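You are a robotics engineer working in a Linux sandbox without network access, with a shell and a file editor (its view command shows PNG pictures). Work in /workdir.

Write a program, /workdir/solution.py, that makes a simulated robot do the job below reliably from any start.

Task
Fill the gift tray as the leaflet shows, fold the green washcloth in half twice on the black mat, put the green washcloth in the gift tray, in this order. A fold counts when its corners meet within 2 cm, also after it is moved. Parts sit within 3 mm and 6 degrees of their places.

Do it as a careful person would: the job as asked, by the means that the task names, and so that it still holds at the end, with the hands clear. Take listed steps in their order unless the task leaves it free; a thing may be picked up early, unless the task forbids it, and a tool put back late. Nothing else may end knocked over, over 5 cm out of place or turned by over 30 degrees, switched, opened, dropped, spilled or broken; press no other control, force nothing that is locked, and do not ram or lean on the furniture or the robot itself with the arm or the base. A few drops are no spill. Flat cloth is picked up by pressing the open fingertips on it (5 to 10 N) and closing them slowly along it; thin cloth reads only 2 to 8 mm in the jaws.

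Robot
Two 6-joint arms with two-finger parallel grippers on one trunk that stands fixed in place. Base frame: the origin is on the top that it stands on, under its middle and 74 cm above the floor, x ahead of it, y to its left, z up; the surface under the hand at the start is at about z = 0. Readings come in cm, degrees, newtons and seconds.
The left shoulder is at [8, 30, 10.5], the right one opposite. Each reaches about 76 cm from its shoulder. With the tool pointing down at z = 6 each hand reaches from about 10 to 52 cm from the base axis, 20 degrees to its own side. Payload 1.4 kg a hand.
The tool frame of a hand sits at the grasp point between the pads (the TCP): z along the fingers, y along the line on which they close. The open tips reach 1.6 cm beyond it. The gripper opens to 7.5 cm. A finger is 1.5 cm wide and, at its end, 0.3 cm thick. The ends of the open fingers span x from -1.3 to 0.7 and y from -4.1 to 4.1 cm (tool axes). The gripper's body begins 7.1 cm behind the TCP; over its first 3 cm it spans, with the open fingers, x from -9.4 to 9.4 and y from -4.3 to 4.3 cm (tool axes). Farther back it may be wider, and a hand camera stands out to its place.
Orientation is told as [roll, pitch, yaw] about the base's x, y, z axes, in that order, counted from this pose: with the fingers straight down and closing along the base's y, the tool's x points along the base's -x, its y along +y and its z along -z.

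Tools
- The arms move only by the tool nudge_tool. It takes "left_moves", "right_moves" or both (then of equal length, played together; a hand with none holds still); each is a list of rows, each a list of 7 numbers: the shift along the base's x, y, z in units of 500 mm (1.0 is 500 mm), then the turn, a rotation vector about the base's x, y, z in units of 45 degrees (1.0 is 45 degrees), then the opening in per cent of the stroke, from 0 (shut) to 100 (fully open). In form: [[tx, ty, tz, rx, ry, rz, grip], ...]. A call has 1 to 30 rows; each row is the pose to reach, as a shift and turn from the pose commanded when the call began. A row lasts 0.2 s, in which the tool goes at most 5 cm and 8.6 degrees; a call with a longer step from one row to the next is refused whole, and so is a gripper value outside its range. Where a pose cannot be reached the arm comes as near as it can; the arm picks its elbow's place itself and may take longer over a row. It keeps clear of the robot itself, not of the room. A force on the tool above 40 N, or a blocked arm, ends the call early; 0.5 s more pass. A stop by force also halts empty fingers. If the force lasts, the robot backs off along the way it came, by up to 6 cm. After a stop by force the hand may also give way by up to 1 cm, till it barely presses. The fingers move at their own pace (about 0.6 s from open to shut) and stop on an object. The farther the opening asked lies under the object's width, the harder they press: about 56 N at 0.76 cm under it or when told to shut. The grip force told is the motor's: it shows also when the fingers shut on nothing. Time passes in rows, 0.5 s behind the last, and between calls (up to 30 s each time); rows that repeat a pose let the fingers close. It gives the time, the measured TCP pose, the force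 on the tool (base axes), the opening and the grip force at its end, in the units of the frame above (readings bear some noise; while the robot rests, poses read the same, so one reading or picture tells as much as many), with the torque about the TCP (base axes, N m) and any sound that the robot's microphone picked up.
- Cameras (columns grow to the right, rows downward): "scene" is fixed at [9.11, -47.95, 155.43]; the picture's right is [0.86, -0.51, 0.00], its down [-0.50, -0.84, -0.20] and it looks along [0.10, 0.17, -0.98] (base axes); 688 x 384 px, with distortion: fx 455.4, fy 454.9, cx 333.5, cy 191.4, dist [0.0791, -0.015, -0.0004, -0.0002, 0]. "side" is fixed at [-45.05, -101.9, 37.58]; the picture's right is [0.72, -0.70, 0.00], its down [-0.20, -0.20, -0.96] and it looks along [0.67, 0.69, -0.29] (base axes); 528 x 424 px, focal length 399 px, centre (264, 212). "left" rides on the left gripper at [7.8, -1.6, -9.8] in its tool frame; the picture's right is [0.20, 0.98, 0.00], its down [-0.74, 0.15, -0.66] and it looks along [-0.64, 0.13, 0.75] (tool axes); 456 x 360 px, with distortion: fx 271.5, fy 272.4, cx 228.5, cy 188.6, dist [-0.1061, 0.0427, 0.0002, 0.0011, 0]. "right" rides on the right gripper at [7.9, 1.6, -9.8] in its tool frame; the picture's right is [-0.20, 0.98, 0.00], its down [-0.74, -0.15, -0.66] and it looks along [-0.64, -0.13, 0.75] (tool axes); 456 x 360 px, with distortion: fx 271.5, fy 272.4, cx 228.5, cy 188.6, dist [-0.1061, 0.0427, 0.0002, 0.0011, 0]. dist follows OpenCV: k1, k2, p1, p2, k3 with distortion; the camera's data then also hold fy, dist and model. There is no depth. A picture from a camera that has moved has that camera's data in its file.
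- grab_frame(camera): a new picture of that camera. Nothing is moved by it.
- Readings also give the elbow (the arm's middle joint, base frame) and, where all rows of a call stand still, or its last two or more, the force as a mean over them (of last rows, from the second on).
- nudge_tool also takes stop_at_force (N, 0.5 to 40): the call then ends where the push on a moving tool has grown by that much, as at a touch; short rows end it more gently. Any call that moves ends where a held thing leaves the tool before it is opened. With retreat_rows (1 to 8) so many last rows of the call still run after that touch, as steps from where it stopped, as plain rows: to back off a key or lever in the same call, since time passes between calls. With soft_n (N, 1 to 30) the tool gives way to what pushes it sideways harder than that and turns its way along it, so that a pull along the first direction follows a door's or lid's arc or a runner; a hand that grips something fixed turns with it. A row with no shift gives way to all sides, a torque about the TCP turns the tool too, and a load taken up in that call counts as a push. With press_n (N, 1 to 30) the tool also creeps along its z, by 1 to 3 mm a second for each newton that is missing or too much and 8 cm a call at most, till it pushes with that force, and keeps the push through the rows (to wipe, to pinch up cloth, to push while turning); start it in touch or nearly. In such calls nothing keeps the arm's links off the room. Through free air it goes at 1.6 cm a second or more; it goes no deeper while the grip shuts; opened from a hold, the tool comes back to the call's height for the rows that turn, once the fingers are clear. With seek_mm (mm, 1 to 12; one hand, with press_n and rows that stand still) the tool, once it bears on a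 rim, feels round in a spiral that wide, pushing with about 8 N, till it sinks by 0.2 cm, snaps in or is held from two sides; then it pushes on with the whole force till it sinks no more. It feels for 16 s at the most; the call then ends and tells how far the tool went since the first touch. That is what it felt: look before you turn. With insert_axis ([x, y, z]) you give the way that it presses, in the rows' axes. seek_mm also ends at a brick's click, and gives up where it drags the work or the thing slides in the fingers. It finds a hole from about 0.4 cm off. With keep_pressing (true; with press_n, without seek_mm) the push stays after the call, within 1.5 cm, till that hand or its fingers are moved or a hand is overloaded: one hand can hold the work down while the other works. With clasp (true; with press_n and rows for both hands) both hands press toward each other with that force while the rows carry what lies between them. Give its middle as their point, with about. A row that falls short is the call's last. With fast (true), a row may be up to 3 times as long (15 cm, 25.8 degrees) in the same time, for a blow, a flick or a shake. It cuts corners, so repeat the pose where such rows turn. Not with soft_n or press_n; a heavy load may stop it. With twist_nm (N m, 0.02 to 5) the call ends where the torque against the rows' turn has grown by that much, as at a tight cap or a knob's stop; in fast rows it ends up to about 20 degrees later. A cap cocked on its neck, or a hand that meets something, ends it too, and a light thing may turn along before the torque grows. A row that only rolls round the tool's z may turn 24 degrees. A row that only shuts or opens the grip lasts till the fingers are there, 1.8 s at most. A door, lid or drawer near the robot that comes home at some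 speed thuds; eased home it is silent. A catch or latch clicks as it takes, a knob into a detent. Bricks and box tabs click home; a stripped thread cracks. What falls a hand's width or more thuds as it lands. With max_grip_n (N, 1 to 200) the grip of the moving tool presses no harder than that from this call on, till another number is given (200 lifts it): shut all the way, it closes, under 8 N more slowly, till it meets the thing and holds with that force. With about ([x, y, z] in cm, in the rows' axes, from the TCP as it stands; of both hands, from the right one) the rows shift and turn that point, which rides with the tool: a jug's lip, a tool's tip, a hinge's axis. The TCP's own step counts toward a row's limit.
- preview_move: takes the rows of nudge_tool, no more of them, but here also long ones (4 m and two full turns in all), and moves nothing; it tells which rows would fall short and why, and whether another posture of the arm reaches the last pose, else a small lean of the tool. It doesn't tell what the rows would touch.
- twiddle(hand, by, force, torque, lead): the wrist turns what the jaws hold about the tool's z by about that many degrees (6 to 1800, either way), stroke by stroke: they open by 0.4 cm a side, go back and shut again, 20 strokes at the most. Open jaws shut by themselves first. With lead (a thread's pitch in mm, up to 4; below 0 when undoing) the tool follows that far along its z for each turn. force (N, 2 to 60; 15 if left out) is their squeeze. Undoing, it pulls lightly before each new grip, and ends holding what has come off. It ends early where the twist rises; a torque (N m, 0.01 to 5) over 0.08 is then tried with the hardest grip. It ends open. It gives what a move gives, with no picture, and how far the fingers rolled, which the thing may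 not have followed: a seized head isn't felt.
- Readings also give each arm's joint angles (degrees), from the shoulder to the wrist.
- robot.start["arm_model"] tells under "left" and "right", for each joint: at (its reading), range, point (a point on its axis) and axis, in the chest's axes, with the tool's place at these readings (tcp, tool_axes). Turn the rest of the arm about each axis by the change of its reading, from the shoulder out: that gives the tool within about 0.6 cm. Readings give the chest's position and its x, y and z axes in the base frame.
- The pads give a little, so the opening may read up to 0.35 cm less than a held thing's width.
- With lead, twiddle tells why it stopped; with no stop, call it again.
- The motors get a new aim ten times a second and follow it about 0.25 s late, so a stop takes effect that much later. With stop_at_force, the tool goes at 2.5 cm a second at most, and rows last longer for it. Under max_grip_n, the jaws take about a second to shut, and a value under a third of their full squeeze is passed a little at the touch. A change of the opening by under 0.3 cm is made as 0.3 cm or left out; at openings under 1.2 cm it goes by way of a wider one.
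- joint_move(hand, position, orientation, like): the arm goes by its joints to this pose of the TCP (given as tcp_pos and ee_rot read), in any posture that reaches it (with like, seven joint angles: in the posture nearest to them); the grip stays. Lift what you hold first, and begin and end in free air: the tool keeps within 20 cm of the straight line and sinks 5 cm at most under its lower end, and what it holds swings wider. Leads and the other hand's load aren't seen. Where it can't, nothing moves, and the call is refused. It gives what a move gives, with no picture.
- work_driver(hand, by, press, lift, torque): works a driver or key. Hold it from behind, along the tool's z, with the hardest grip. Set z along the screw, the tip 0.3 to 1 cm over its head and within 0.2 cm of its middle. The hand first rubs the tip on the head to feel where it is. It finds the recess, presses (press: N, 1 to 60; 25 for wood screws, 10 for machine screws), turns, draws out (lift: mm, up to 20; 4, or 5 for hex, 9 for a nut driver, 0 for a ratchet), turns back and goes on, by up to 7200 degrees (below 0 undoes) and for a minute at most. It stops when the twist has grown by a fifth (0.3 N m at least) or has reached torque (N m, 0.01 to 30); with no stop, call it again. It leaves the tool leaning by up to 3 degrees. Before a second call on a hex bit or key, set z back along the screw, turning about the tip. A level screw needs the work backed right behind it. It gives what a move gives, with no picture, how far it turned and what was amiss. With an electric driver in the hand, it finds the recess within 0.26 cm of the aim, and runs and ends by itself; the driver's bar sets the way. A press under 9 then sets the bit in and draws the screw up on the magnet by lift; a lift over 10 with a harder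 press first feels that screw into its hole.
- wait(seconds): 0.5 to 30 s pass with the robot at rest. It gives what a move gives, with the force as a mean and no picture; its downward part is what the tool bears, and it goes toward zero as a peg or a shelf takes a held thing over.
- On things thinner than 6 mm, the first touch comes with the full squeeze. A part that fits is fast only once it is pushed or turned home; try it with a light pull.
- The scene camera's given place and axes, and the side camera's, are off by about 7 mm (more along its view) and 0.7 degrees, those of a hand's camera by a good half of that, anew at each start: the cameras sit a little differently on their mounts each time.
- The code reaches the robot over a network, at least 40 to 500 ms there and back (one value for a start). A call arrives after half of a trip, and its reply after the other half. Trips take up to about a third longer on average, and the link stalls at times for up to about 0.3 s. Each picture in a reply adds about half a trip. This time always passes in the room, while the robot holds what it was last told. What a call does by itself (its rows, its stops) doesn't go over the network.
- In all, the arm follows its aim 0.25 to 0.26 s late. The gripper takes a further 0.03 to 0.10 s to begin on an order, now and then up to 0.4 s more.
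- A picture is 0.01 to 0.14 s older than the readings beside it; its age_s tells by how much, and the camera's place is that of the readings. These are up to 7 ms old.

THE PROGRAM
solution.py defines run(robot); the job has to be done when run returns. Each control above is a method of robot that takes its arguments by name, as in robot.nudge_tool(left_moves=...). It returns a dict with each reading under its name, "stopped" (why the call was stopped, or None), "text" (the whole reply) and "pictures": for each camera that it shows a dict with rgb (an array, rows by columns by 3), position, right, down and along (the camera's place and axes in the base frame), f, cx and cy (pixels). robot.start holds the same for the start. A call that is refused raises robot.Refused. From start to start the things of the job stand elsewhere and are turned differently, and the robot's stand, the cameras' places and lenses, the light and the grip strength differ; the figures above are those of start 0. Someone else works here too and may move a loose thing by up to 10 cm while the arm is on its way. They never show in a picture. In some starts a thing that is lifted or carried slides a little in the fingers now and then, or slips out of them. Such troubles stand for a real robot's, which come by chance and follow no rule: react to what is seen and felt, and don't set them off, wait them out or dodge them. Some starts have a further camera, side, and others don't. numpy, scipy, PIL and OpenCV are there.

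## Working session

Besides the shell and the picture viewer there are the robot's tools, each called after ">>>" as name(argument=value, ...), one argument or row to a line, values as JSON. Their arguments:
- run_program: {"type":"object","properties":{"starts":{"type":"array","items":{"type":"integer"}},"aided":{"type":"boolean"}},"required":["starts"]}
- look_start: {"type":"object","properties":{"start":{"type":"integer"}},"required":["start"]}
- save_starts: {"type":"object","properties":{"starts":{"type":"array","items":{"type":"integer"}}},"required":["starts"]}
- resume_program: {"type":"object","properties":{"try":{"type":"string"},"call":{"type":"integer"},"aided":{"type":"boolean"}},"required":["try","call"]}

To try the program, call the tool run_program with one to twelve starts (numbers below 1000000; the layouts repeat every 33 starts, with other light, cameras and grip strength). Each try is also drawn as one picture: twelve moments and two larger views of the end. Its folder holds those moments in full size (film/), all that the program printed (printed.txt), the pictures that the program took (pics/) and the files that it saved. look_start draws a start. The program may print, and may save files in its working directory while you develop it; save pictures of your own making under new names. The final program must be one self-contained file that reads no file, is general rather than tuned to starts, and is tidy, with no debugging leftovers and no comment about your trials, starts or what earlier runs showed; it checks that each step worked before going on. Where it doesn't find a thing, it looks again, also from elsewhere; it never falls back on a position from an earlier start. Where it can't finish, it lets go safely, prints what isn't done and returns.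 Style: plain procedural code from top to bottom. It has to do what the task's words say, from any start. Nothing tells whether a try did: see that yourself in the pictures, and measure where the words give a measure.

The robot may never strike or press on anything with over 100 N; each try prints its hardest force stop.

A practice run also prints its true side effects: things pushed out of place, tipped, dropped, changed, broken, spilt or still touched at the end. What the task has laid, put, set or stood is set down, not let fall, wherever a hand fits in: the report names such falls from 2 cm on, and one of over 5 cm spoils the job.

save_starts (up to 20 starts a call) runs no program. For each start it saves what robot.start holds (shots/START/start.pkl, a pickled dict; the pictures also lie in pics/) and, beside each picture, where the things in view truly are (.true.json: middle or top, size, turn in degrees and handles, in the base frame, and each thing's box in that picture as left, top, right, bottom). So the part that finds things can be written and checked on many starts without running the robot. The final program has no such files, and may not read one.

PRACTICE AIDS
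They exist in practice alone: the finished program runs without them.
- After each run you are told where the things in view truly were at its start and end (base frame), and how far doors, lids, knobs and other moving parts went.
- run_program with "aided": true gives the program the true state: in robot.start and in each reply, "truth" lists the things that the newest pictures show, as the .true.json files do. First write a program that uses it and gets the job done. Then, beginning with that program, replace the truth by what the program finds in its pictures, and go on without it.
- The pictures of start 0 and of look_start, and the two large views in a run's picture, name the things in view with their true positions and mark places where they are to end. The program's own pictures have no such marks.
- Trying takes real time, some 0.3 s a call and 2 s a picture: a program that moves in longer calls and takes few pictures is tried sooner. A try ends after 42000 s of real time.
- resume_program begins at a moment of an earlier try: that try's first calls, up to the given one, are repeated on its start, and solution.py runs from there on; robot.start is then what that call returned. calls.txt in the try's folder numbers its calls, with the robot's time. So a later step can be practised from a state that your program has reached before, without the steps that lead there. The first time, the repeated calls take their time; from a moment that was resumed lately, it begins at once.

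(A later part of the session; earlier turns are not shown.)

```bash
cd /workdir; ls; wc -l src/*; cat build.sh
```

```text
__pycache__
all.txt
build.sh
c35.pkl
c38.pkl
cal.pkl
cal2.pkl
cs.py
cv.py
e1.py
ed.py
fallen016.pkl
final_v1.py
fits016.pkl
geo.py
layouts.pkl
lint.py
mont.py
mv.py
o1.txt
o2.txt
off.py
pics
rp.py
runs
shots
sm.py
sm2.py
sm3.py
sm4.py
sm5.py
sm6.py
solution.py
src
src_bak_ctx10
src_bak_ctx11
src_bak_ctx6
src_bak_ctx7
start0
t1.py
t10.py
t11.py
t12.py
t13.py
t14.py
t15.py
t16.py
t17.py
t18.py
t19.py
t2.py
t20.py
t21.py
t22.py
t23.py
t24.py
t25.py
t26.py
t27.py
t28.py
t29.py
t3.py
t30.py
t31.py
t32.py
t33.py
t34.py
t35.py
t36.py
t37.py
t38.py
t39.py
t4.py
t40.py
t41.py
t42.py
t43.py
t44.py
t45.py
t46.py
t47.py
t48.py
t49.py
t5.py
t50.py
t51.py
t52.py
t53.py
t54.py
t55.py
t56.py
t57.py
t58.py
t59.py
t6.py
t60.py
t61.py
t62.py
t63.py
t64.py
t65.py
t66.py
t67.py
t68.py
t69.py
t7.py
t70.py
t71.py
t72.py
t73.py
t74.py
t75.py
t8.py
t9.py
up.py
v
    267 src/a_core.py
    342 src/b_fit.py
    223 src/c_motion.py
    333 src/d_find.py
     46 src/dev.py
     62 src/dev0.py
    129 src/e_survey.py
     36 src/exp.py
    350 src/f_parts.py
    423 src/g_cloth.py
      0 src/old
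     33 src/w_run.py
     30 src/x1.py
     59 src/x10.py
      9 src/x11.py
     49 src/x2.py
     73 src/x3.py
     71 src/x4.py
     80 src/x5.py
     12 src/x6.py
     25 src/x7.py
     24 src/x8.py
      0 src/x9.py
     23 src/xlib.py
   2699 total
#!/bin/bash
# build.sh            -> final program;  build.sh dev [exp.py] -> with logging wrapper
cd /workdir
if [ -z "$1" ]; then cat src/[a-w]_*.py | grep -v '^ *log(' | grep -v 'view.fit = fit' > solution.py
else (cat src/[a-w]_*.py; echo; echo "MAIN = globals().get('run')"; cat src/dev.py; [ -n "$2" ] && cat src/xlib.py src/$2) > solution.py; fi
python3 -m py_compile solution.py && echo built $(wc -l < solution.py) lineswc: src/old: Is a directory
```

```bash
cd /workdir; cat src/g_cloth.py
```

```text
# ---------------------------------------------------------------- seeing the washcloth
# The cloth's corners are listed near left, near right, far right, far left.

def nearest_hand(point):
    return min(SIDE, key=lambda hand: norm(point - state.base[hand]))


def rest_pose(hand):
    return eased(hand, [tool_pose(state.base[hand] * FLAT + [24, 0, 14], 0, 10)])[0]


def at_rest(hand):
    return norm(hand_pose(hand)[:3, 3] - rest_pose(hand)[:3, 3]) < 3


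def rest(hands):
    """Lifts these hands out of the way, in front of their shoulders."""
    for hand in hands:
        if not at_rest(hand):
            travel({hand: rest_pose(hand)})


def work_alone(hand):
    rest([other for other in SIDE if other != hand])


def look_down_on(point, hand, turn):
    work_alone(hand)
    offset = (point - state.base[hand]) * FLAT
    short = np.interp(norm(offset), [20, 40], [0, 2.5])
    poses = eased(hand, tool_pose(point * FLAT - short * unit(offset) + 12 * UP,
                                  heading(hand, point) + turn + np.array([0, 25, -25])))
    return look_from(hand, poses[np.minimum(clearance(hand, poses, OPEN), 1.5).argmax()])


def footprint(view, grid, layers):
    """Which of these places on the ground are under the cloth, and which are in sight."""
    pixels = [pixels_of(view, grid + height * UP) for height in (0.05, PILE_HEIGHT[layers] + 0.05)]
    green = np.min([sample(paint(view, 'cloth'), where) for where in pixels], 0) > 0.5
    seen = np.all([in_sight(view, where) for where in pixels], 0)
    _, labels, stats, _ = cv2.connectedComponentsWithStats(
        cv2.morphologyEx((green & seen).astype(np.uint8), cv2.MORPH_OPEN, np.ones((3, 3))))
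    return (labels > 0) & (stats[labels, cv2.CC_STAT_AREA] > 150), seen


def outermost(view, grid, outward, layers):
    """The cloth's outermost point among these places, and whether it is in plain sight."""
    cloth, seen = footprint(view, grid, layers)
    if not cloth.any():
        return None, False
    reach = np.where(cloth, grid @ outward, -np.inf)
    point = grid[reach > reach.max() - 0.1].mean(0) + 0.05 * outward
    inside = reach.max() < (grid @ outward).max() - 0.5
    return point, inside and seen[norm(grid - point) < 0.7].all()


def corner_near(view, guess, outward, layers, reach):
    steps = np.linspace(-reach, reach, int(20 * reach) + 1)
    corner, sure = outermost(view, guess + grid_of(steps, steps), outward, layers)
    return corner, sure and abs(corner - guess).max() < reach - 0.5


def find_corner(guess, outward, layers, hand):
    for turn in (0, 30, -30, 0, 30):
        view = look_down_on(guess, hand, turn)
        corner, sure = corner_near(view, guess, outward, layers, 8)
        if view.registered and sure:
            return corner
        if not view.registered:
            doubt_tray(1.0)
        if corner is None:
            guess = guess - 6 * outward
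        elif view.registered:
            guess = corner
    raise GiveUp('a corner of the washcloth is not to be seen')


def see_cloth(guesses, layers):
    """Looks down on each corner of the cloth and returns them; a bad fold shows as a long side."""
    found = np.zeros((4, 3))
    for hand in sorted(SIDE, key=at_rest):
        for k, outward in enumerate(diagonals_of(guesses)):
            if nearest_hand(guesses[k]) == hand:
                found[k] = from_mat(find_corner(guesses[k], outward, layers, hand))
    log('SEEN', layers, (found + TRUE_MAT())[:, :2].ravel(), sides_of(found), cloth_truth())
    sides = sides_of(found)
    if (sides > 1.06 * PILE_SIDES[layers]).any() or (sides < PILE_SIDES[layers] - 4.5).any():
        raise GiveUp(f'the washcloth does not lie square: its sides are {sides.round(1)} cm')
    return on_mat(found)


def axes_of(corners):
    """The cloth's directions away from the robot and to its left."""
    ahead, left = CORNER_SIGNS[:, :2].T @ corners * FLAT
    ahead = unit(unit(ahead) + np.cross(unit(left), UP))
    return ahead, np.cross(UP, ahead)


def diagonals_of(corners):
    return unit(CORNER_SIGNS[:, :2] @ np.array(axes_of(corners)))


def sides_of(corners):
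    """The lengths of the near, right, far and left side."""
    return norm(corners - np.roll(corners, -1, 0))


# ---------------------------------------------------------------- handling the washcloth

def turned(direction, angle):
    return Rotation.from_rotvec(UP * angle, degrees=True).apply(direction)


def tips_pose(point, inward, side, lean, tilt=0.0):
    """The hand with its tips on the point, closing along inward and facing to one side of it.

    The tilt lifts the inner finger.
    """
    level = tool_pose(point, yaw_of(inward) + 90 * side, lean)[..., :3, :3]
    turn = Rotation.from_rotvec(np.cross(inward, UP) * tilt, degrees=True).as_matrix() @ level
    return make_pose(point - TIP * turn[..., 2], turn)


def tips_of(hand):
    return apply(hand_pose(hand), [0, 0, TIP])


def pinch_pose(pinch, gap, height=0.0):
    """The hand at this gap, with the inner finger on the cloth and the outer one on the mat."""
    style, gap = pinch.style, max(gap, 0.8)
    tilt = min(np.arcsin(min(style.pile / gap, 1)), np.radians(style.tilt))
    rise = max(gap / 2 * np.sin(tilt), 0.6 * style.pile - gap / 2 * np.sin(tilt))
    back = gap / 2 * np.cos(tilt) - pinch.lead * (pinch.opening - gap)
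    return tips_pose(pinch.inner - back * pinch.inward + (height + rise) * UP,
                     pinch.inward, pinch.side, pinch.lean, np.degrees(tilt))


def margin_at(edge, inward, style):
    """How far beside the cloth the outer finger can stand without hooking the mat's edge."""
    margins = np.arange(0.45, style.margin + 0.01, 0.05)
    fits = (abs(from_mat(edge - margins[:, None] * inward)) < MAT_SIZE / 2 - 0.45)[:, :2].all(1)
    return margins[fits].max(initial=margins[0])


def landing(pinch):
    """Where the tips go, and their direction there, to lay the source corner on the target."""
    offset, inward = pinch.inner - pinch.source, pinch.inward
    if pinch.folds:
        way = unit(pinch.target - pinch.source)
        offset, inward = offset - 2 * (offset @ way) * way, 2 * (inward @ way) * way - inward
    else:
        offset, inward = turned(offset, pinch.turn), turned(inward, pinch.turn)
    return pinch.target + offset + pinch.shift, inward


def plan_pinch(hand, layers, edge, inward, attempt, **aims):
    """How the hand best stands to pinch the cloth at this point of its edge and to lay it down.

    It reaches further in after a miss, and where the outstretched arm gives way more.
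    """
    style, leans = PINCHES[layers], np.arange(-12, 43, 3)
    radial = along_yaw(heading(hand, edge))
    stretch = np.interp((edge - state.base[hand]) @ radial, [45, 62], [0, 1])
    extra = 0.2 * attempt + STRETCH_DEPTH * stretch
    aims['shift'] += STRETCH_SHIFT * stretch * inward

    def best_lean(*poses):
        poses = np.array(poses)
        room = np.min([clearance(hand, row, style.depth + 1) for row in poses], 0)
        costs = (((leans - style.lean) / 15) ** 2 + 10 * np.maximum(0.8 - room, 0)
                 + 100 * ~reachable(hand, poses).all(0))
        return leans[costs.argmin()], costs.min()

    options = []
    for side, skew in product((1, -1), (0, 10, -10, 20, -20, 30, -30)):
        way = turned(inward, skew)
        depth = min(style.depth + extra + abs(skew) / 35, OPEN - style.margin)
        pinch = SimpleNamespace(layers=layers, style=style, edge=edge, inward=way, side=side,
                                inner=edge + depth * way, lean=leans, radial=radial, stretch=stretch,
                                lead=style.lead + STRETCH_LEAD * stretch - SPLAY * radial @ way,
                                opening=depth + margin_at(edge, way, style), **aims)
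        tips, direction = landing(pinch)
        pinch.lean, first = best_lean(pinch_pose(pinch, pinch.opening + 0.8),
                                      pinch_pose(pinch, 0, 1))
        pinch.last_lean, last = best_lean(tips_pose(tips, direction, side, leans),
                                          tips_pose(tips + 2 * UP, direction, side, leans))
        options.append((first + last + (skew / 10) ** 2, pinch))
    cost, pinch = min(options, key=lambda option: option[0])
    if cost > 100:
        raise GiveUp('the washcloth is out of reach')
    return pinch


def hover(pinches):
    """Brings the open hands just over their edges and measures those anew.

    Returns the pictures, or None if an edge is not where it was seen.
    """
    for hand, pinch in pinches.items():
        if pinch.stretch > 0.5:
            work_alone(hand)
            look_from(hand, shifted(pinch_pose(pinch, pinch.opening, 7), -8 * pinch.radial))
    state.opening.update({hand: pinch.opening for hand, pinch in pinches.items()})
    travel({hand: eased(hand, [pinch_pose(pinch, pinch.opening, 3)])[0]
            for hand, pinch in pinches.items()})
    views = {hand: look(hand) for hand in pinches}
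    offsets = grid_of(np.linspace(-4, 4, 81), np.linspace(-0.5, 0.5, 11))
    for hand, pinch in pinches.items():
        register(views[hand])
        strip = pinch.edge + offsets @ [pinch.inward, np.cross(UP, pinch.inward), UP]
        edge, sure = outermost(views[hand], strip, -pinch.inward, pinch.layers)
        off = np.inf if edge is None else (edge - pinch.edge) @ pinch.inward
        log('hover', hand, 'lean', pinch.lean, pinch.last_lean, sure, 'off %.2f open %.2f' % (off, pinch.opening), 'reg %.2f %d' % (views[hand].fit.share, views[hand].fit.count))
        if abs(off) > 1.5:
            return None
        edge = pinch.edge + sure * off * pinch.inward
        depth = finger_gap(hand) - margin_at(edge, pinch.inward, pinch.style)
        pinch.inner = edge + depth * pinch.inward
    return views


def close_on(pinches, views):
    """Presses the open fingertips on the cloth and sweeps the outer finger to the inner one."""
    goals = {hand: aim(views[hand], pinch_pose(pinch, pinch.opening, 1.0))
             for hand, pinch in pinches.items()}
    follow({hand: [goal] for hand, goal in goals.items()})
    settle(goals, 0.2)
    force = max(pinch.style.force for pinch in pinches.values())
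    press_down(pinches, force, 5, max_grip_n=200)
    log('touch', *[tips_of(hand) - pinch_pose(pinch, pinch.opening)[:3] @ [0, 0, TIP, 1] for hand, pinch in pinches.items()])
    state.opening.update({hand: 0.0 for hand in pinches})
    for _ in range(4):
        count, rows = max(int((max(map(finger_gap, pinches)) - 1.6) / 0.35), 0), {}
        for hand, pinch in pinches.items():
            gaps = np.linspace(finger_gap(hand), min(finger_gap(hand), 1.6), count + 1)
            poses = np.array([pinch_pose(pinch, gap) for gap in [*gaps, gaps[-1]]])
            rows[hand] = rows_for(poses[0], poses[1:], np.r_[gaps[1:], 0])
        if not nudge(rows, press_n=force, insert_axis=DOWN):
            break
    log('pinched', *[(tips_of(hand) - pinch.inner, finger_gap(hand)) for hand, pinch in pinches.items()])
    log('held', *[dev_look(hand) for hand in pinches], cloth_truth())


def raise_hands(hands):
    follow({hand: eased(hand, [shifted(hand_pose(hand), 7 * UP)]) for hand in hands}, step=2)


def spread_out(hand, inward, style):
    """Lets go with the inner finger standing, so that the outer one smooths the edge flat."""
    gaps = np.linspace(1.3, style.depth + 1, 9)
    state.opening[hand] = gaps[-1]
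    nudge({hand: rows_for(np.eye(4), translation(-(gaps[:, None] - 0.8) / 2 * inward), gaps)})
    log('opened', dev_look(hand), cloth_truth())
    raise_hands([hand])


def take_cloth(pinches):
    """Pinches the cloth with these hands; if one gets no good hold, all let go again."""
    views = hover(pinches)
    if views is None:
        raise_hands(pinches)
        return False
    close_on(pinches, views)
    if all(pinch.style.gap < finger_gap(hand) < 2 for hand, pinch in pinches.items()):
        return True
    for hand, pinch in pinches.items():
        spread_out(hand, pinch.inward, pinch.style)
    return False


def carry(paths, step=3.5):
    """Takes the pinched cloth along these paths; returns whether every hand still holds it."""
    for _ in range(4):
        stopped = follow(paths, step)
        if min(finger_gap(hand) for hand in paths) < 0.12:
            return False
        if not stopped:
            break
        done = min(norm(path[:, :3, 3] - hand_pose(hand)[:3, 3]).argmin()
                   for hand, path in paths.items())
        paths = {hand: path[min(done + 1, len(path) - 1):] for hand, path in paths.items()}
    return True


def lift_off(hands):
    """Opens the fingers a little and draws them up out of the cloth."""
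    lifts, gaps = np.array([0.1, 0.2, 0.3, 1, 2.5, 4.5, 7]), np.array([1.4, 2.2, 3, 3, 3, 3, 3])
    state.opening.update({hand: gaps[-1] for hand in hands})
    paths = {hand: eased(hand, shifted(hand_pose(hand), lifts[:, None] * UP)) for hand in hands}
    if nudge({hand: rows_for(hand_pose(hand), path, gaps) for hand, path in paths.items()}):
        follow({hand: path[-1:] for hand, path in paths.items()})


def arc_of(hand, pinch, first):
    """The way from the pinch over the cloth to just above the landing."""
    shares = np.linspace(0, 1, 17)[1:, None]
    last = tips_pose(*landing(pinch), pinch.side, pinch.last_lean)
    lifts = np.clip(2.5 * pinch.height * np.minimum(shares, 1 - shares), LAST_DROP, pinch.height)
    return eased(hand, shifted(between(first, last, len(shares)), lifts * UP))


def fold_over(pinches):
    """Lays the pinched edge on the opposite one, which is measured again on the way.

    If the cloth slips out of a hand, it is laid back and False is returned.
    """
    firsts = {hand: tips_pose(tips_of(hand), pinch.inward, pinch.side, pinch.lean)
              for hand, pinch in pinches.items()}
    if not carry({hand: arc_of(hand, pinch, firsts[hand])[:11] for hand, pinch in pinches.items()}):
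        follow({hand: eased(hand, [shifted(first, 6 * UP), shifted(first, 0.5 * UP)])
                for hand, first in firsts.items()})
        lift_off(list(pinches))
        return False
    arcs = {}
    for hand, pinch in pinches.items():
        view = look(hand)
        if register(view):
            corner, sure = corner_near(view, pinch.target, pinch.outward, pinch.layers, 4)
            log('target', hand, sure, corner is not None and corner - pinch.target)
            if sure:
                pinch.target = corner
        arcs[hand] = aim(view, arc_of(hand, pinch, firsts[hand])[11:])
    carry(arcs)
    settle({hand: arc[-1] for hand, arc in arcs.items()}, 0.2)
    log('above', *[(hand_pose(hand)[:3, 3] - arc[-1, :3, 3], finger_gap(hand)) for hand, arc in arcs.items()])
    sinking = translation(np.outer([0.5, 1], -LAST_DROP * UP))
    nudge({hand: rows_for(np.eye(4), sinking, 0) for hand in pinches})
    log('landed', *[(hand_pose(hand)[:3, 3] - arc[-1, :3, 3] + LAST_DROP * UP, finger_gap(hand)) for hand, arc in arcs.items()])
    log('down', *[dev_look(hand) for hand in pinches], cloth_truth())
    lift_off(list(pinches))
    return True


def draw_clear_of_rim(hand, pinch):
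    """Pulls the cloth toward the hand till a finger has room on the mat beyond the target."""
    lack = RIM - (MAT_SIZE[1] / 2 - abs(from_mat(pinch.target)[1]))
    if lack > 0.5:
        pull = -lack * pinch.inward
        carry({hand: [shifted(hand_pose(hand), 0.7 * UP), shifted(hand_pose(hand), 1.3 * pull + UP)]}, step=1)
        pinch.target = pinch.target + pull
        log('pulled', lack, dev_look(hand), cloth_truth())


def first_fold(corners):
    """Folds the far half onto the near half with both hands; returns the new outline."""
    for attempt in range(PINCH_ATTEMPTS):
        ahead, left = axes_of(corners)
        pinches = {
            hand: plan_pinch(hand, 1, corners[far] - 1.3 * SIDE[hand] * left, -ahead, attempt,
                             folds=True, height=8, source=corners[far], target=corners[near],
                             outward=diagonals_of(corners)[near],
                             shift=np.dot(shift, [ahead, left, UP]))
            for hand, near, far, shift in (('left', 0, 3, [-0.85, -0.95, 1.0]),
                                           ('right', 1, 2, [-0.7, 0.2, 1.0]))}
        if take_cloth(pinches) and fold_over(pinches):
            return see_cloth((corners + corners[[0, 1, 1, 0]]) / 2, 2)
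        corners = see_cloth(corners, 1)
    raise GiveUp('the washcloth cannot be pinched')


def second_fold(corners):
    """Folds the left half onto the right half with the left hand; returns the new outline."""
    for attempt in range(PINCH_ATTEMPTS):
        ahead, left = axes_of(corners)
        work_alone('left')
        pinch = plan_pinch('left', 2, corners[0] + 6.1 * ahead, -left, attempt,
                           folds=True, height=9, source=corners[0], target=corners[1],
                           outward=diagonals_of(corners)[1],
                           shift=np.dot([0.2, 0.05, 1.7], [ahead, left, UP]))
        if take_cloth({'left': pinch}):
            draw_clear_of_rim('left', pinch)
            if fold_over({'left': pinch}):
                return see_cloth((corners + corners[[1, 1, 2, 2]]) / 2, 4)
        corners = see_cloth(corners, 2)
    raise GiveUp('the folded washcloth cannot be pinched')


def lay_in_bay(hand, pinch):
    """Lifts the pinched edge high over the tray's wall and draws it down onto the bay's floor.

    Returns False if the cloth slips out as it is lifted.
    """
    first, (last, inward), height = tips_of(hand), landing(pinch), pinch.height
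    across = np.cross(pinch.inward, UP) * ((last - first) @ np.cross(pinch.inward, UP))
    steps = [(first + 0.15 * across, height / 2 + 1, pinch.inward, pinch.style.tilt),
             (first + 0.5 * across - pinch.inward, height, pinch.inward, 20),
             (first + across - 5 * pinch.inward, height, inward, 15),
             (last + 8 * pinch.inward, height, inward, 15),
             (last + 4 * pinch.inward, 0.7 * height + 0.5, inward, 12),
             (last + 1.5 * pinch.inward, 3.2, inward, 8), (last, last[2], inward, 5)]
    path = eased(hand, [tips_pose(point * FLAT + level * UP, way, pinch.side, pinch.last_lean, tilt)
                        for point, level, way, tilt in steps])
    lifted = carry({hand: path[:4]}, step=2)
    log('aloft', finger_gap(hand), dev_look(hand), cloth_truth())
    if lifted and carry({hand: path[4:]}, step=2):
        press_down([hand], 4, 2)
    log('laid', tips_of(hand) - last, finger_gap(hand), dev_look(hand), cloth_truth())
    spread_out(hand, inward, pinch.style)
    return lifted


def put_in_tray(corners):
    """Takes the folded cloth by its loose corners and lays it in the bay.

    Hanging from that corner it twists, so the hand turns the other way.
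    """
    goals = on_tray(BAY_CENTRE + CORNER_SIGNS * 6.7)
    for attempt in range(PINCH_ATTEMPTS):
        ahead, left = axes_of(corners)
        hand = 'right' if norm(corners[1] - state.base['right']) < 35 else 'left'
        work_alone(hand)
        pinch = plan_pinch(hand, 4, corners[1] + 2.4 * ahead, left, attempt,
                           folds=False, height=9, source=corners[1], target=goals[1],
                           turn=tray_yaw() - yaw_of(ahead) - TWIST,
                           shift=0.8 * ahead - 0.3 * left + 1.3 * UP)
        if take_cloth({hand: pinch}) and lay_in_bay(hand, pinch):
            if to_box(see_cloth(goals, 4), *bay_box()).max() > 1.0:
                raise GiveUp("the washcloth hangs over the bay's wall")
            return
        corners = see_cloth(corners, 4)
    raise GiveUp('the folded washcloth cannot be pinched')
```

```bash
cd /workdir; cat src/a_core.py
```

```text
"""Fill the gift tray, fold the washcloth twice and lay it in the tray.

Lengths are in cm. A pose is a 4 x 4 matrix in the base frame. The arms' readings are
a few degrees off, so every hand picture of the tray or the mat refines a model of that
error, and all poses below are true poses unless they are called 'read'.
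"""
from itertools import combinations, permutations, product
from types import SimpleNamespace

import cv2
import numpy as np
from scipy.spatial.transform import Rotation

# The robot.
SIDE = {'left': 1, 'right': -1}
UP = np.array([0.0, 0.0, 1.0])
DOWN = [0, 0, -1]
FLAT = np.array([1.0, 1.0, 0.0])
POINTING_DOWN = np.diag([-1.0, 1.0, -1.0])
SHOULDER_RADIUS, UPPER_ARM, FOREARM, WRIST_LINK = 2.0, 26.4, 25.23, 7.46
WRIST_CENTRE = np.array([-4.4, 0.0, -16.5])
JOINT_LOW = np.radians([-140, -80, 14, -84, -80, -113])
JOINT_HIGH = np.radians([140, 110, 152, 84, 80, 113])
ELBOW_OFFSET = np.radians(13.75)
OPEN = 7.5
TIP = 1.4
FINGER_ENDS = np.array([[-0.7, 0.0, TIP], [0.7, 0.0, TIP]])
REACH = 68
TABLE_BACK = -9
MAST_RADIUS = 4.8
FOOT_SIZE = np.array([7.5, 20.5, 4.0])

# The things of the job.
TRAY_SIZE = np.array([24.4, 28.4, 2.8])
TRAY_WALL = 0.6
STRIP_EDGE = -6.4
BAY_CENTRE = np.array([0.0, 3.6, 0.6])
BAY_SIZE = np.array([23.2, 20.0, 30.0])
RECESSES = np.array([[x, -10.3, 2.65] for x in (9.0, 3.0, -3.0, -9.0)])
RECESS_RADIUS = 2.59
MAT_SIZE = np.array([31.0, 32.0, 0.3])
LEAFLET_SIZE, PROP_SIZE = np.array([32.0, 42.0, 1.0]), np.array([32.0, 27.0, 16.0])
LEAFLET_SLOPE = np.radians(57)
DRAWING_CENTRE, DRAWING_SCALE = np.array([6.55, -10.1, 0.0]), 0.443
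CLOTH_SIZE = np.array([28.3, 28.3, 0.6])
CORNER_SIGNS = np.array([[-1, 1, 0], [-1, -1, 0], [1, -1, 0], [1, 1, 0]])
CANDLES = ('blue', 'purple', 'cream', 'pink')
SIZES = {'glass': (2.5, 3.5), **{colour: (2.07, 5.95) for colour in CANDLES}}
WICK, ROUNDING = 0.8, 0.05
GRIP_HEIGHT = {'glass': 3.4, **{colour: 5.2 for colour in CANDLES}}
SEAT_HEIGHT = {'glass': 1.6, **{colour: 2.15 for colour in CANDLES}}
PILE_HEIGHT = {1: 0.6, 2: 1.0, 4: 2.0}
PILE_SIDES = {layers: CLOTH_SIZE[0] / np.array(parts)
              for layers, parts in ((1, [1, 1, 1, 1]), (2, [1, 2, 1, 2]), (4, [2, 2, 2, 2]))}

# How cloth of one, two and four layers is pinched at an edge.
#   depth, margin: how far in the inner finger stands, and how far out the outer one
#   pile, tilt: how much higher the inner finger stands, and the greatest tilt for that
#   lead: by what share of the stroke the hand runs ahead, since the soft arm lags
#   lean, force, gap: the hand's lean, its push, and the least gap of a good pinch
PINCHES = {
    1: SimpleNamespace(depth=3.2, margin=1.1, pile=0.3, tilt=5, lead=0.055,
                       lean=18, force=7, gap=0.29),
    2: SimpleNamespace(depth=3.6, margin=1.4, pile=0.5, tilt=10, lead=0.05,
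                       lean=3, force=7, gap=0.55),
    4: SimpleNamespace(depth=5.2, margin=1.3, pile=1.25, tilt=22, lead=0.11,
                       lean=5, force=4, gap=0.62)}
PINCH_ATTEMPTS = 5
SPLAY, STRETCH_LEAD, STRETCH_DEPTH, STRETCH_SHIFT = 0.07, 0.12, 0.3, 0.5
LAST_DROP = 1.5
RIM = 2.0

# By how many degrees the folded cloth twists as it hangs from its corner.
TWIST = 5

# Hue and its spread (degrees), least and greatest saturation, least brightness.
COLOURS = {'glass': (15, 17, 0.2, 2, 0.12), 'wood': (31, 6, 0.32, 2, 0.12),
           'cloth': (135, 45, 0.13, 2, 0.12), 'blue': (212, 14, 0.3, 2, 0.2),
           'purple': (265, 20, 0.25, 2, 0.2), 'pink': (339, 18, 0.2, 2, 0.25),
           'cream': (48, 18, 0.075, 0.3, 0.33)}

# The hand's lean as it takes a fallen part, and as it lets that part rock onto its foot.
RIGHTING_LEANS = 45, -33

# How far from its middle an end of a fallen part is judged, and how uneven a foot looks at most.
PLAIN_FOOT = {'glass': (2.0, 0.52), 'blue': (0.9, 0.12), 'purple': (0.9, 0.12),
              'cream': (0.9, 0.055), 'pink': (0.9, 0.12)}

# A grasp that costs more than this has too little room for comfort.
TIGHT = 100

# A part whose place is known better than this is sure; any other is worth a closer look.
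SURE = 1.2

# What the pictures refine: name -> how far off it may be at first (cm and radians).
ARM_DOUBT = [1.0, 0.5, 0.5] + list(np.radians([0.4, 1.0, 0.6, 0.8, 0.6, 2.7, 2.2, 2.7]))
MOUNT_DOUBT = [0.4, 0.4, 0.4] + list(np.radians([0.6] * 3))
FIXED_DOUBT = [0.8, 0.8, 0.8] + list(np.radians([0.8] * 3))
PLACE_DOUBT = [2.5, 2.5, np.radians(4)]
DOUBT = {'left': ARM_DOUBT, 'right': ARM_DOUBT,
         'left camera': MOUNT_DOUBT, 'right camera': MOUNT_DOUBT,
         'scene camera': FIXED_DOUBT, 'side camera': FIXED_DOUBT,
         'tray': PLACE_DOUBT, 'mat': PLACE_DOUBT}
PLAY = [0.12, 0.12, 0.12] + list(np.radians([0.3] * 3))
SLOT = {name: np.arange(end - len(DOUBT[name]), end)
        for name, end in zip(DOUBT, np.cumsum([len(d) for d in DOUBT.values()]))}

state = SimpleNamespace()


class GiveUp(Exception):
    """A step cannot be finished."""


def changed(thing, **changes):
    return SimpleNamespace(**{**vars(thing), **changes})


# ---------------------------------------------------------------- poses and kinematics

def norm(vectors):
    return np.linalg.norm(vectors, axis=-1)


def unit(vectors):
    return vectors / np.maximum(norm(vectors)[..., None], 1e-9)


def make_pose(position, rotation):
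    shape = np.broadcast_shapes(np.shape(position)[:-1], np.shape(rotation)[:-2])
    pose = np.zeros(shape + (4, 4))
    pose[..., :3, :3], pose[..., :3, 3], pose[..., 3, 3] = rotation, position, 1.0
    return pose


def translation(shift):
    return make_pose(shift, np.eye(3))


def small_pose(six):
    return make_pose(six[:3], cv2.Rodrigues(np.array(six[3:], float))[0])


def flat_pose(place):
    return small_pose([place[0], place[1], 0.0, 0.0, 0.0, place[2]])


def tool_pose(position, yaw=0.0, lean=0.0):
    """The hand faces along yaw, camera behind; lean tips the fingers forward (degrees)."""
    angles = np.stack(np.broadcast_arrays(yaw, np.negative(lean)), -1)
    turn = Rotation.from_euler('ZY', angles, degrees=True).as_matrix()
    return make_pose(position, turn @ POINTING_DOWN)


def shifted(pose, shift):
    return make_pose(pose[..., :3, 3] + shift, pose[..., :3, :3])


def apply(pose, points):
    return np.asarray(points) @ np.swapaxes(pose[..., :3, :3], -1, -2) + (
        pose[:3, 3] if pose.ndim == 2 else pose[..., None, :3, 3])


def yaw_of(direction):
    return np.degrees(np.arctan2(direction[..., 1], direction[..., 0]))


def turn_between(first, second):
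    """Rotation vector in degrees that takes the first pose to the second."""
    turn = second[..., :3, :3] @ np.swapaxes(first[..., :3, :3], -1, -2)
    return Rotation.from_matrix(turn).as_rotvec(degrees=True)


def arm_plane(swing):
    """The outward and the sideways direction of an arm that is swung by this angle."""
    zero = np.zeros_like(swing)
    return (np.stack([np.cos(swing), np.sin(swing), zero], -1),
            np.stack([-np.sin(swing), np.cos(swing), zero], -1))


def along_yaw(yaw):
    return arm_plane(np.radians(yaw))[0]


def tilted(outward, angle):
    return outward * np.sin(angle)[..., None] + UP * np.cos(angle)[..., None]


def joints_of(hand, pose):
    """Swing, shoulder, elbow, wrist pitch, wrist yaw and roll; the elbow is 0 out of reach."""
    tool_x, tool_z = pose[..., :3, 0], pose[..., :3, 2]
    wrist = pose[..., :3, 3] + pose[..., :3, :3] @ WRIST_CENTRE - state.base[hand]
    swing = np.arctan2(wrist[..., 1], wrist[..., 0])
    outward, sideways = arm_plane(swing)
    pitch = np.arctan2((tool_z * outward).sum(-1), tool_z[..., 2]) % (2 * np.pi)
    out = (wrist * outward).sum(-1) - SHOULDER_RADIUS - WRIST_LINK * np.sin(pitch)
    high = wrist[..., 2] - WRIST_LINK * np.cos(pitch)
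    cosine = (out ** 2 + high ** 2 - UPPER_ARM ** 2 - FOREARM ** 2) / (2 * UPPER_ARM * FOREARM)
    elbow = np.arccos(np.clip(cosine, -1, 1))
    shoulder = np.arctan2(out, high) - np.arctan2(FOREARM * np.sin(elbow),
                                                  UPPER_ARM + FOREARM * np.cos(elbow))
    unrolled = tilted(outward, pitch + np.pi / 2)
    roll = np.arctan2((tool_x * np.cross(tool_z, unrolled)).sum(-1), (tool_x * unrolled).sum(-1))
    return np.stack([swing, shoulder, elbow, pitch - shoulder - elbow - ELBOW_OFFSET,
                     np.arcsin(np.clip((tool_z * sideways).sum(-1), -1, 1)), roll], -1)


def arm_points(hand, joints):
    """Shoulder, elbow, wrist pitch axis and wrist centre."""
    outward = arm_plane(joints[..., 0])[0]
    forearm = joints[..., 1] + joints[..., 2]
    shoulder = state.base[hand] + SHOULDER_RADIUS * outward
    elbow = shoulder + UPPER_ARM * tilted(outward, joints[..., 1])
    wrist = elbow + FOREARM * tilted(outward, forearm)
    return shoulder, elbow, wrist, wrist + WRIST_LINK * tilted(
        outward, forearm + joints[..., 3] + ELBOW_OFFSET)


def pose_from(hand, joints):
    outward, sideways = arm_plane(joints[..., 0])
    pitch = joints[..., 1:4].sum(-1) + ELBOW_OFFSET
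    yaw, roll = joints[..., 4:5], joints[..., 5:6]
    tool_z = tilted(outward, pitch) * np.cos(yaw) + sideways * np.sin(yaw)
    unrolled = tilted(outward, pitch + np.pi / 2)
    tool_x = unrolled * np.cos(roll) + np.cross(tool_z, unrolled) * np.sin(roll)
    rotation = np.stack([tool_x, np.cross(tool_z, tool_x), tool_z], -1)
    return make_pose(arm_points(hand, joints)[3] - rotation @ WRIST_CENTRE, rotation)


def stand_error(hand, error):
    """The first five of an arm's errors shift and tilt its stand; the rest offset its joints."""
    foot = translation(state.base[hand] * FLAT)
    return foot @ small_pose(np.r_[error[:5], 0.0]) @ np.linalg.inv(foot)


def true_from_read(hand, read, error):
    return stand_error(hand, error) @ pose_from(hand, joints_of(hand, read) + error[5:])


def read_joints(hand, pose):
    error = known(hand)
    return joints_of(hand, np.linalg.inv(stand_error(hand, error)) @ pose) - error[5:]


def reachable(hand, pose):
    joints = read_joints(hand, pose)
    return ((joints > JOINT_LOW) & (joints < JOINT_HIGH)).all(-1)


def known(name):
    return state.estimate[SLOT[name]]


def read_pose(hand):
    angles = state.reading[hand + '_ee_rot']
    turn = Rotation.from_euler('xyz', angles, degrees=True).as_matrix()
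    return make_pose(state.reading[hand + '_tcp_pos'], turn @ POINTING_DOWN)


def hand_pose(hand):
    return true_from_read(hand, read_pose(hand), known(hand))


def finger_gap(hand):
    return state.reading[hand + '_finger_gap']
```

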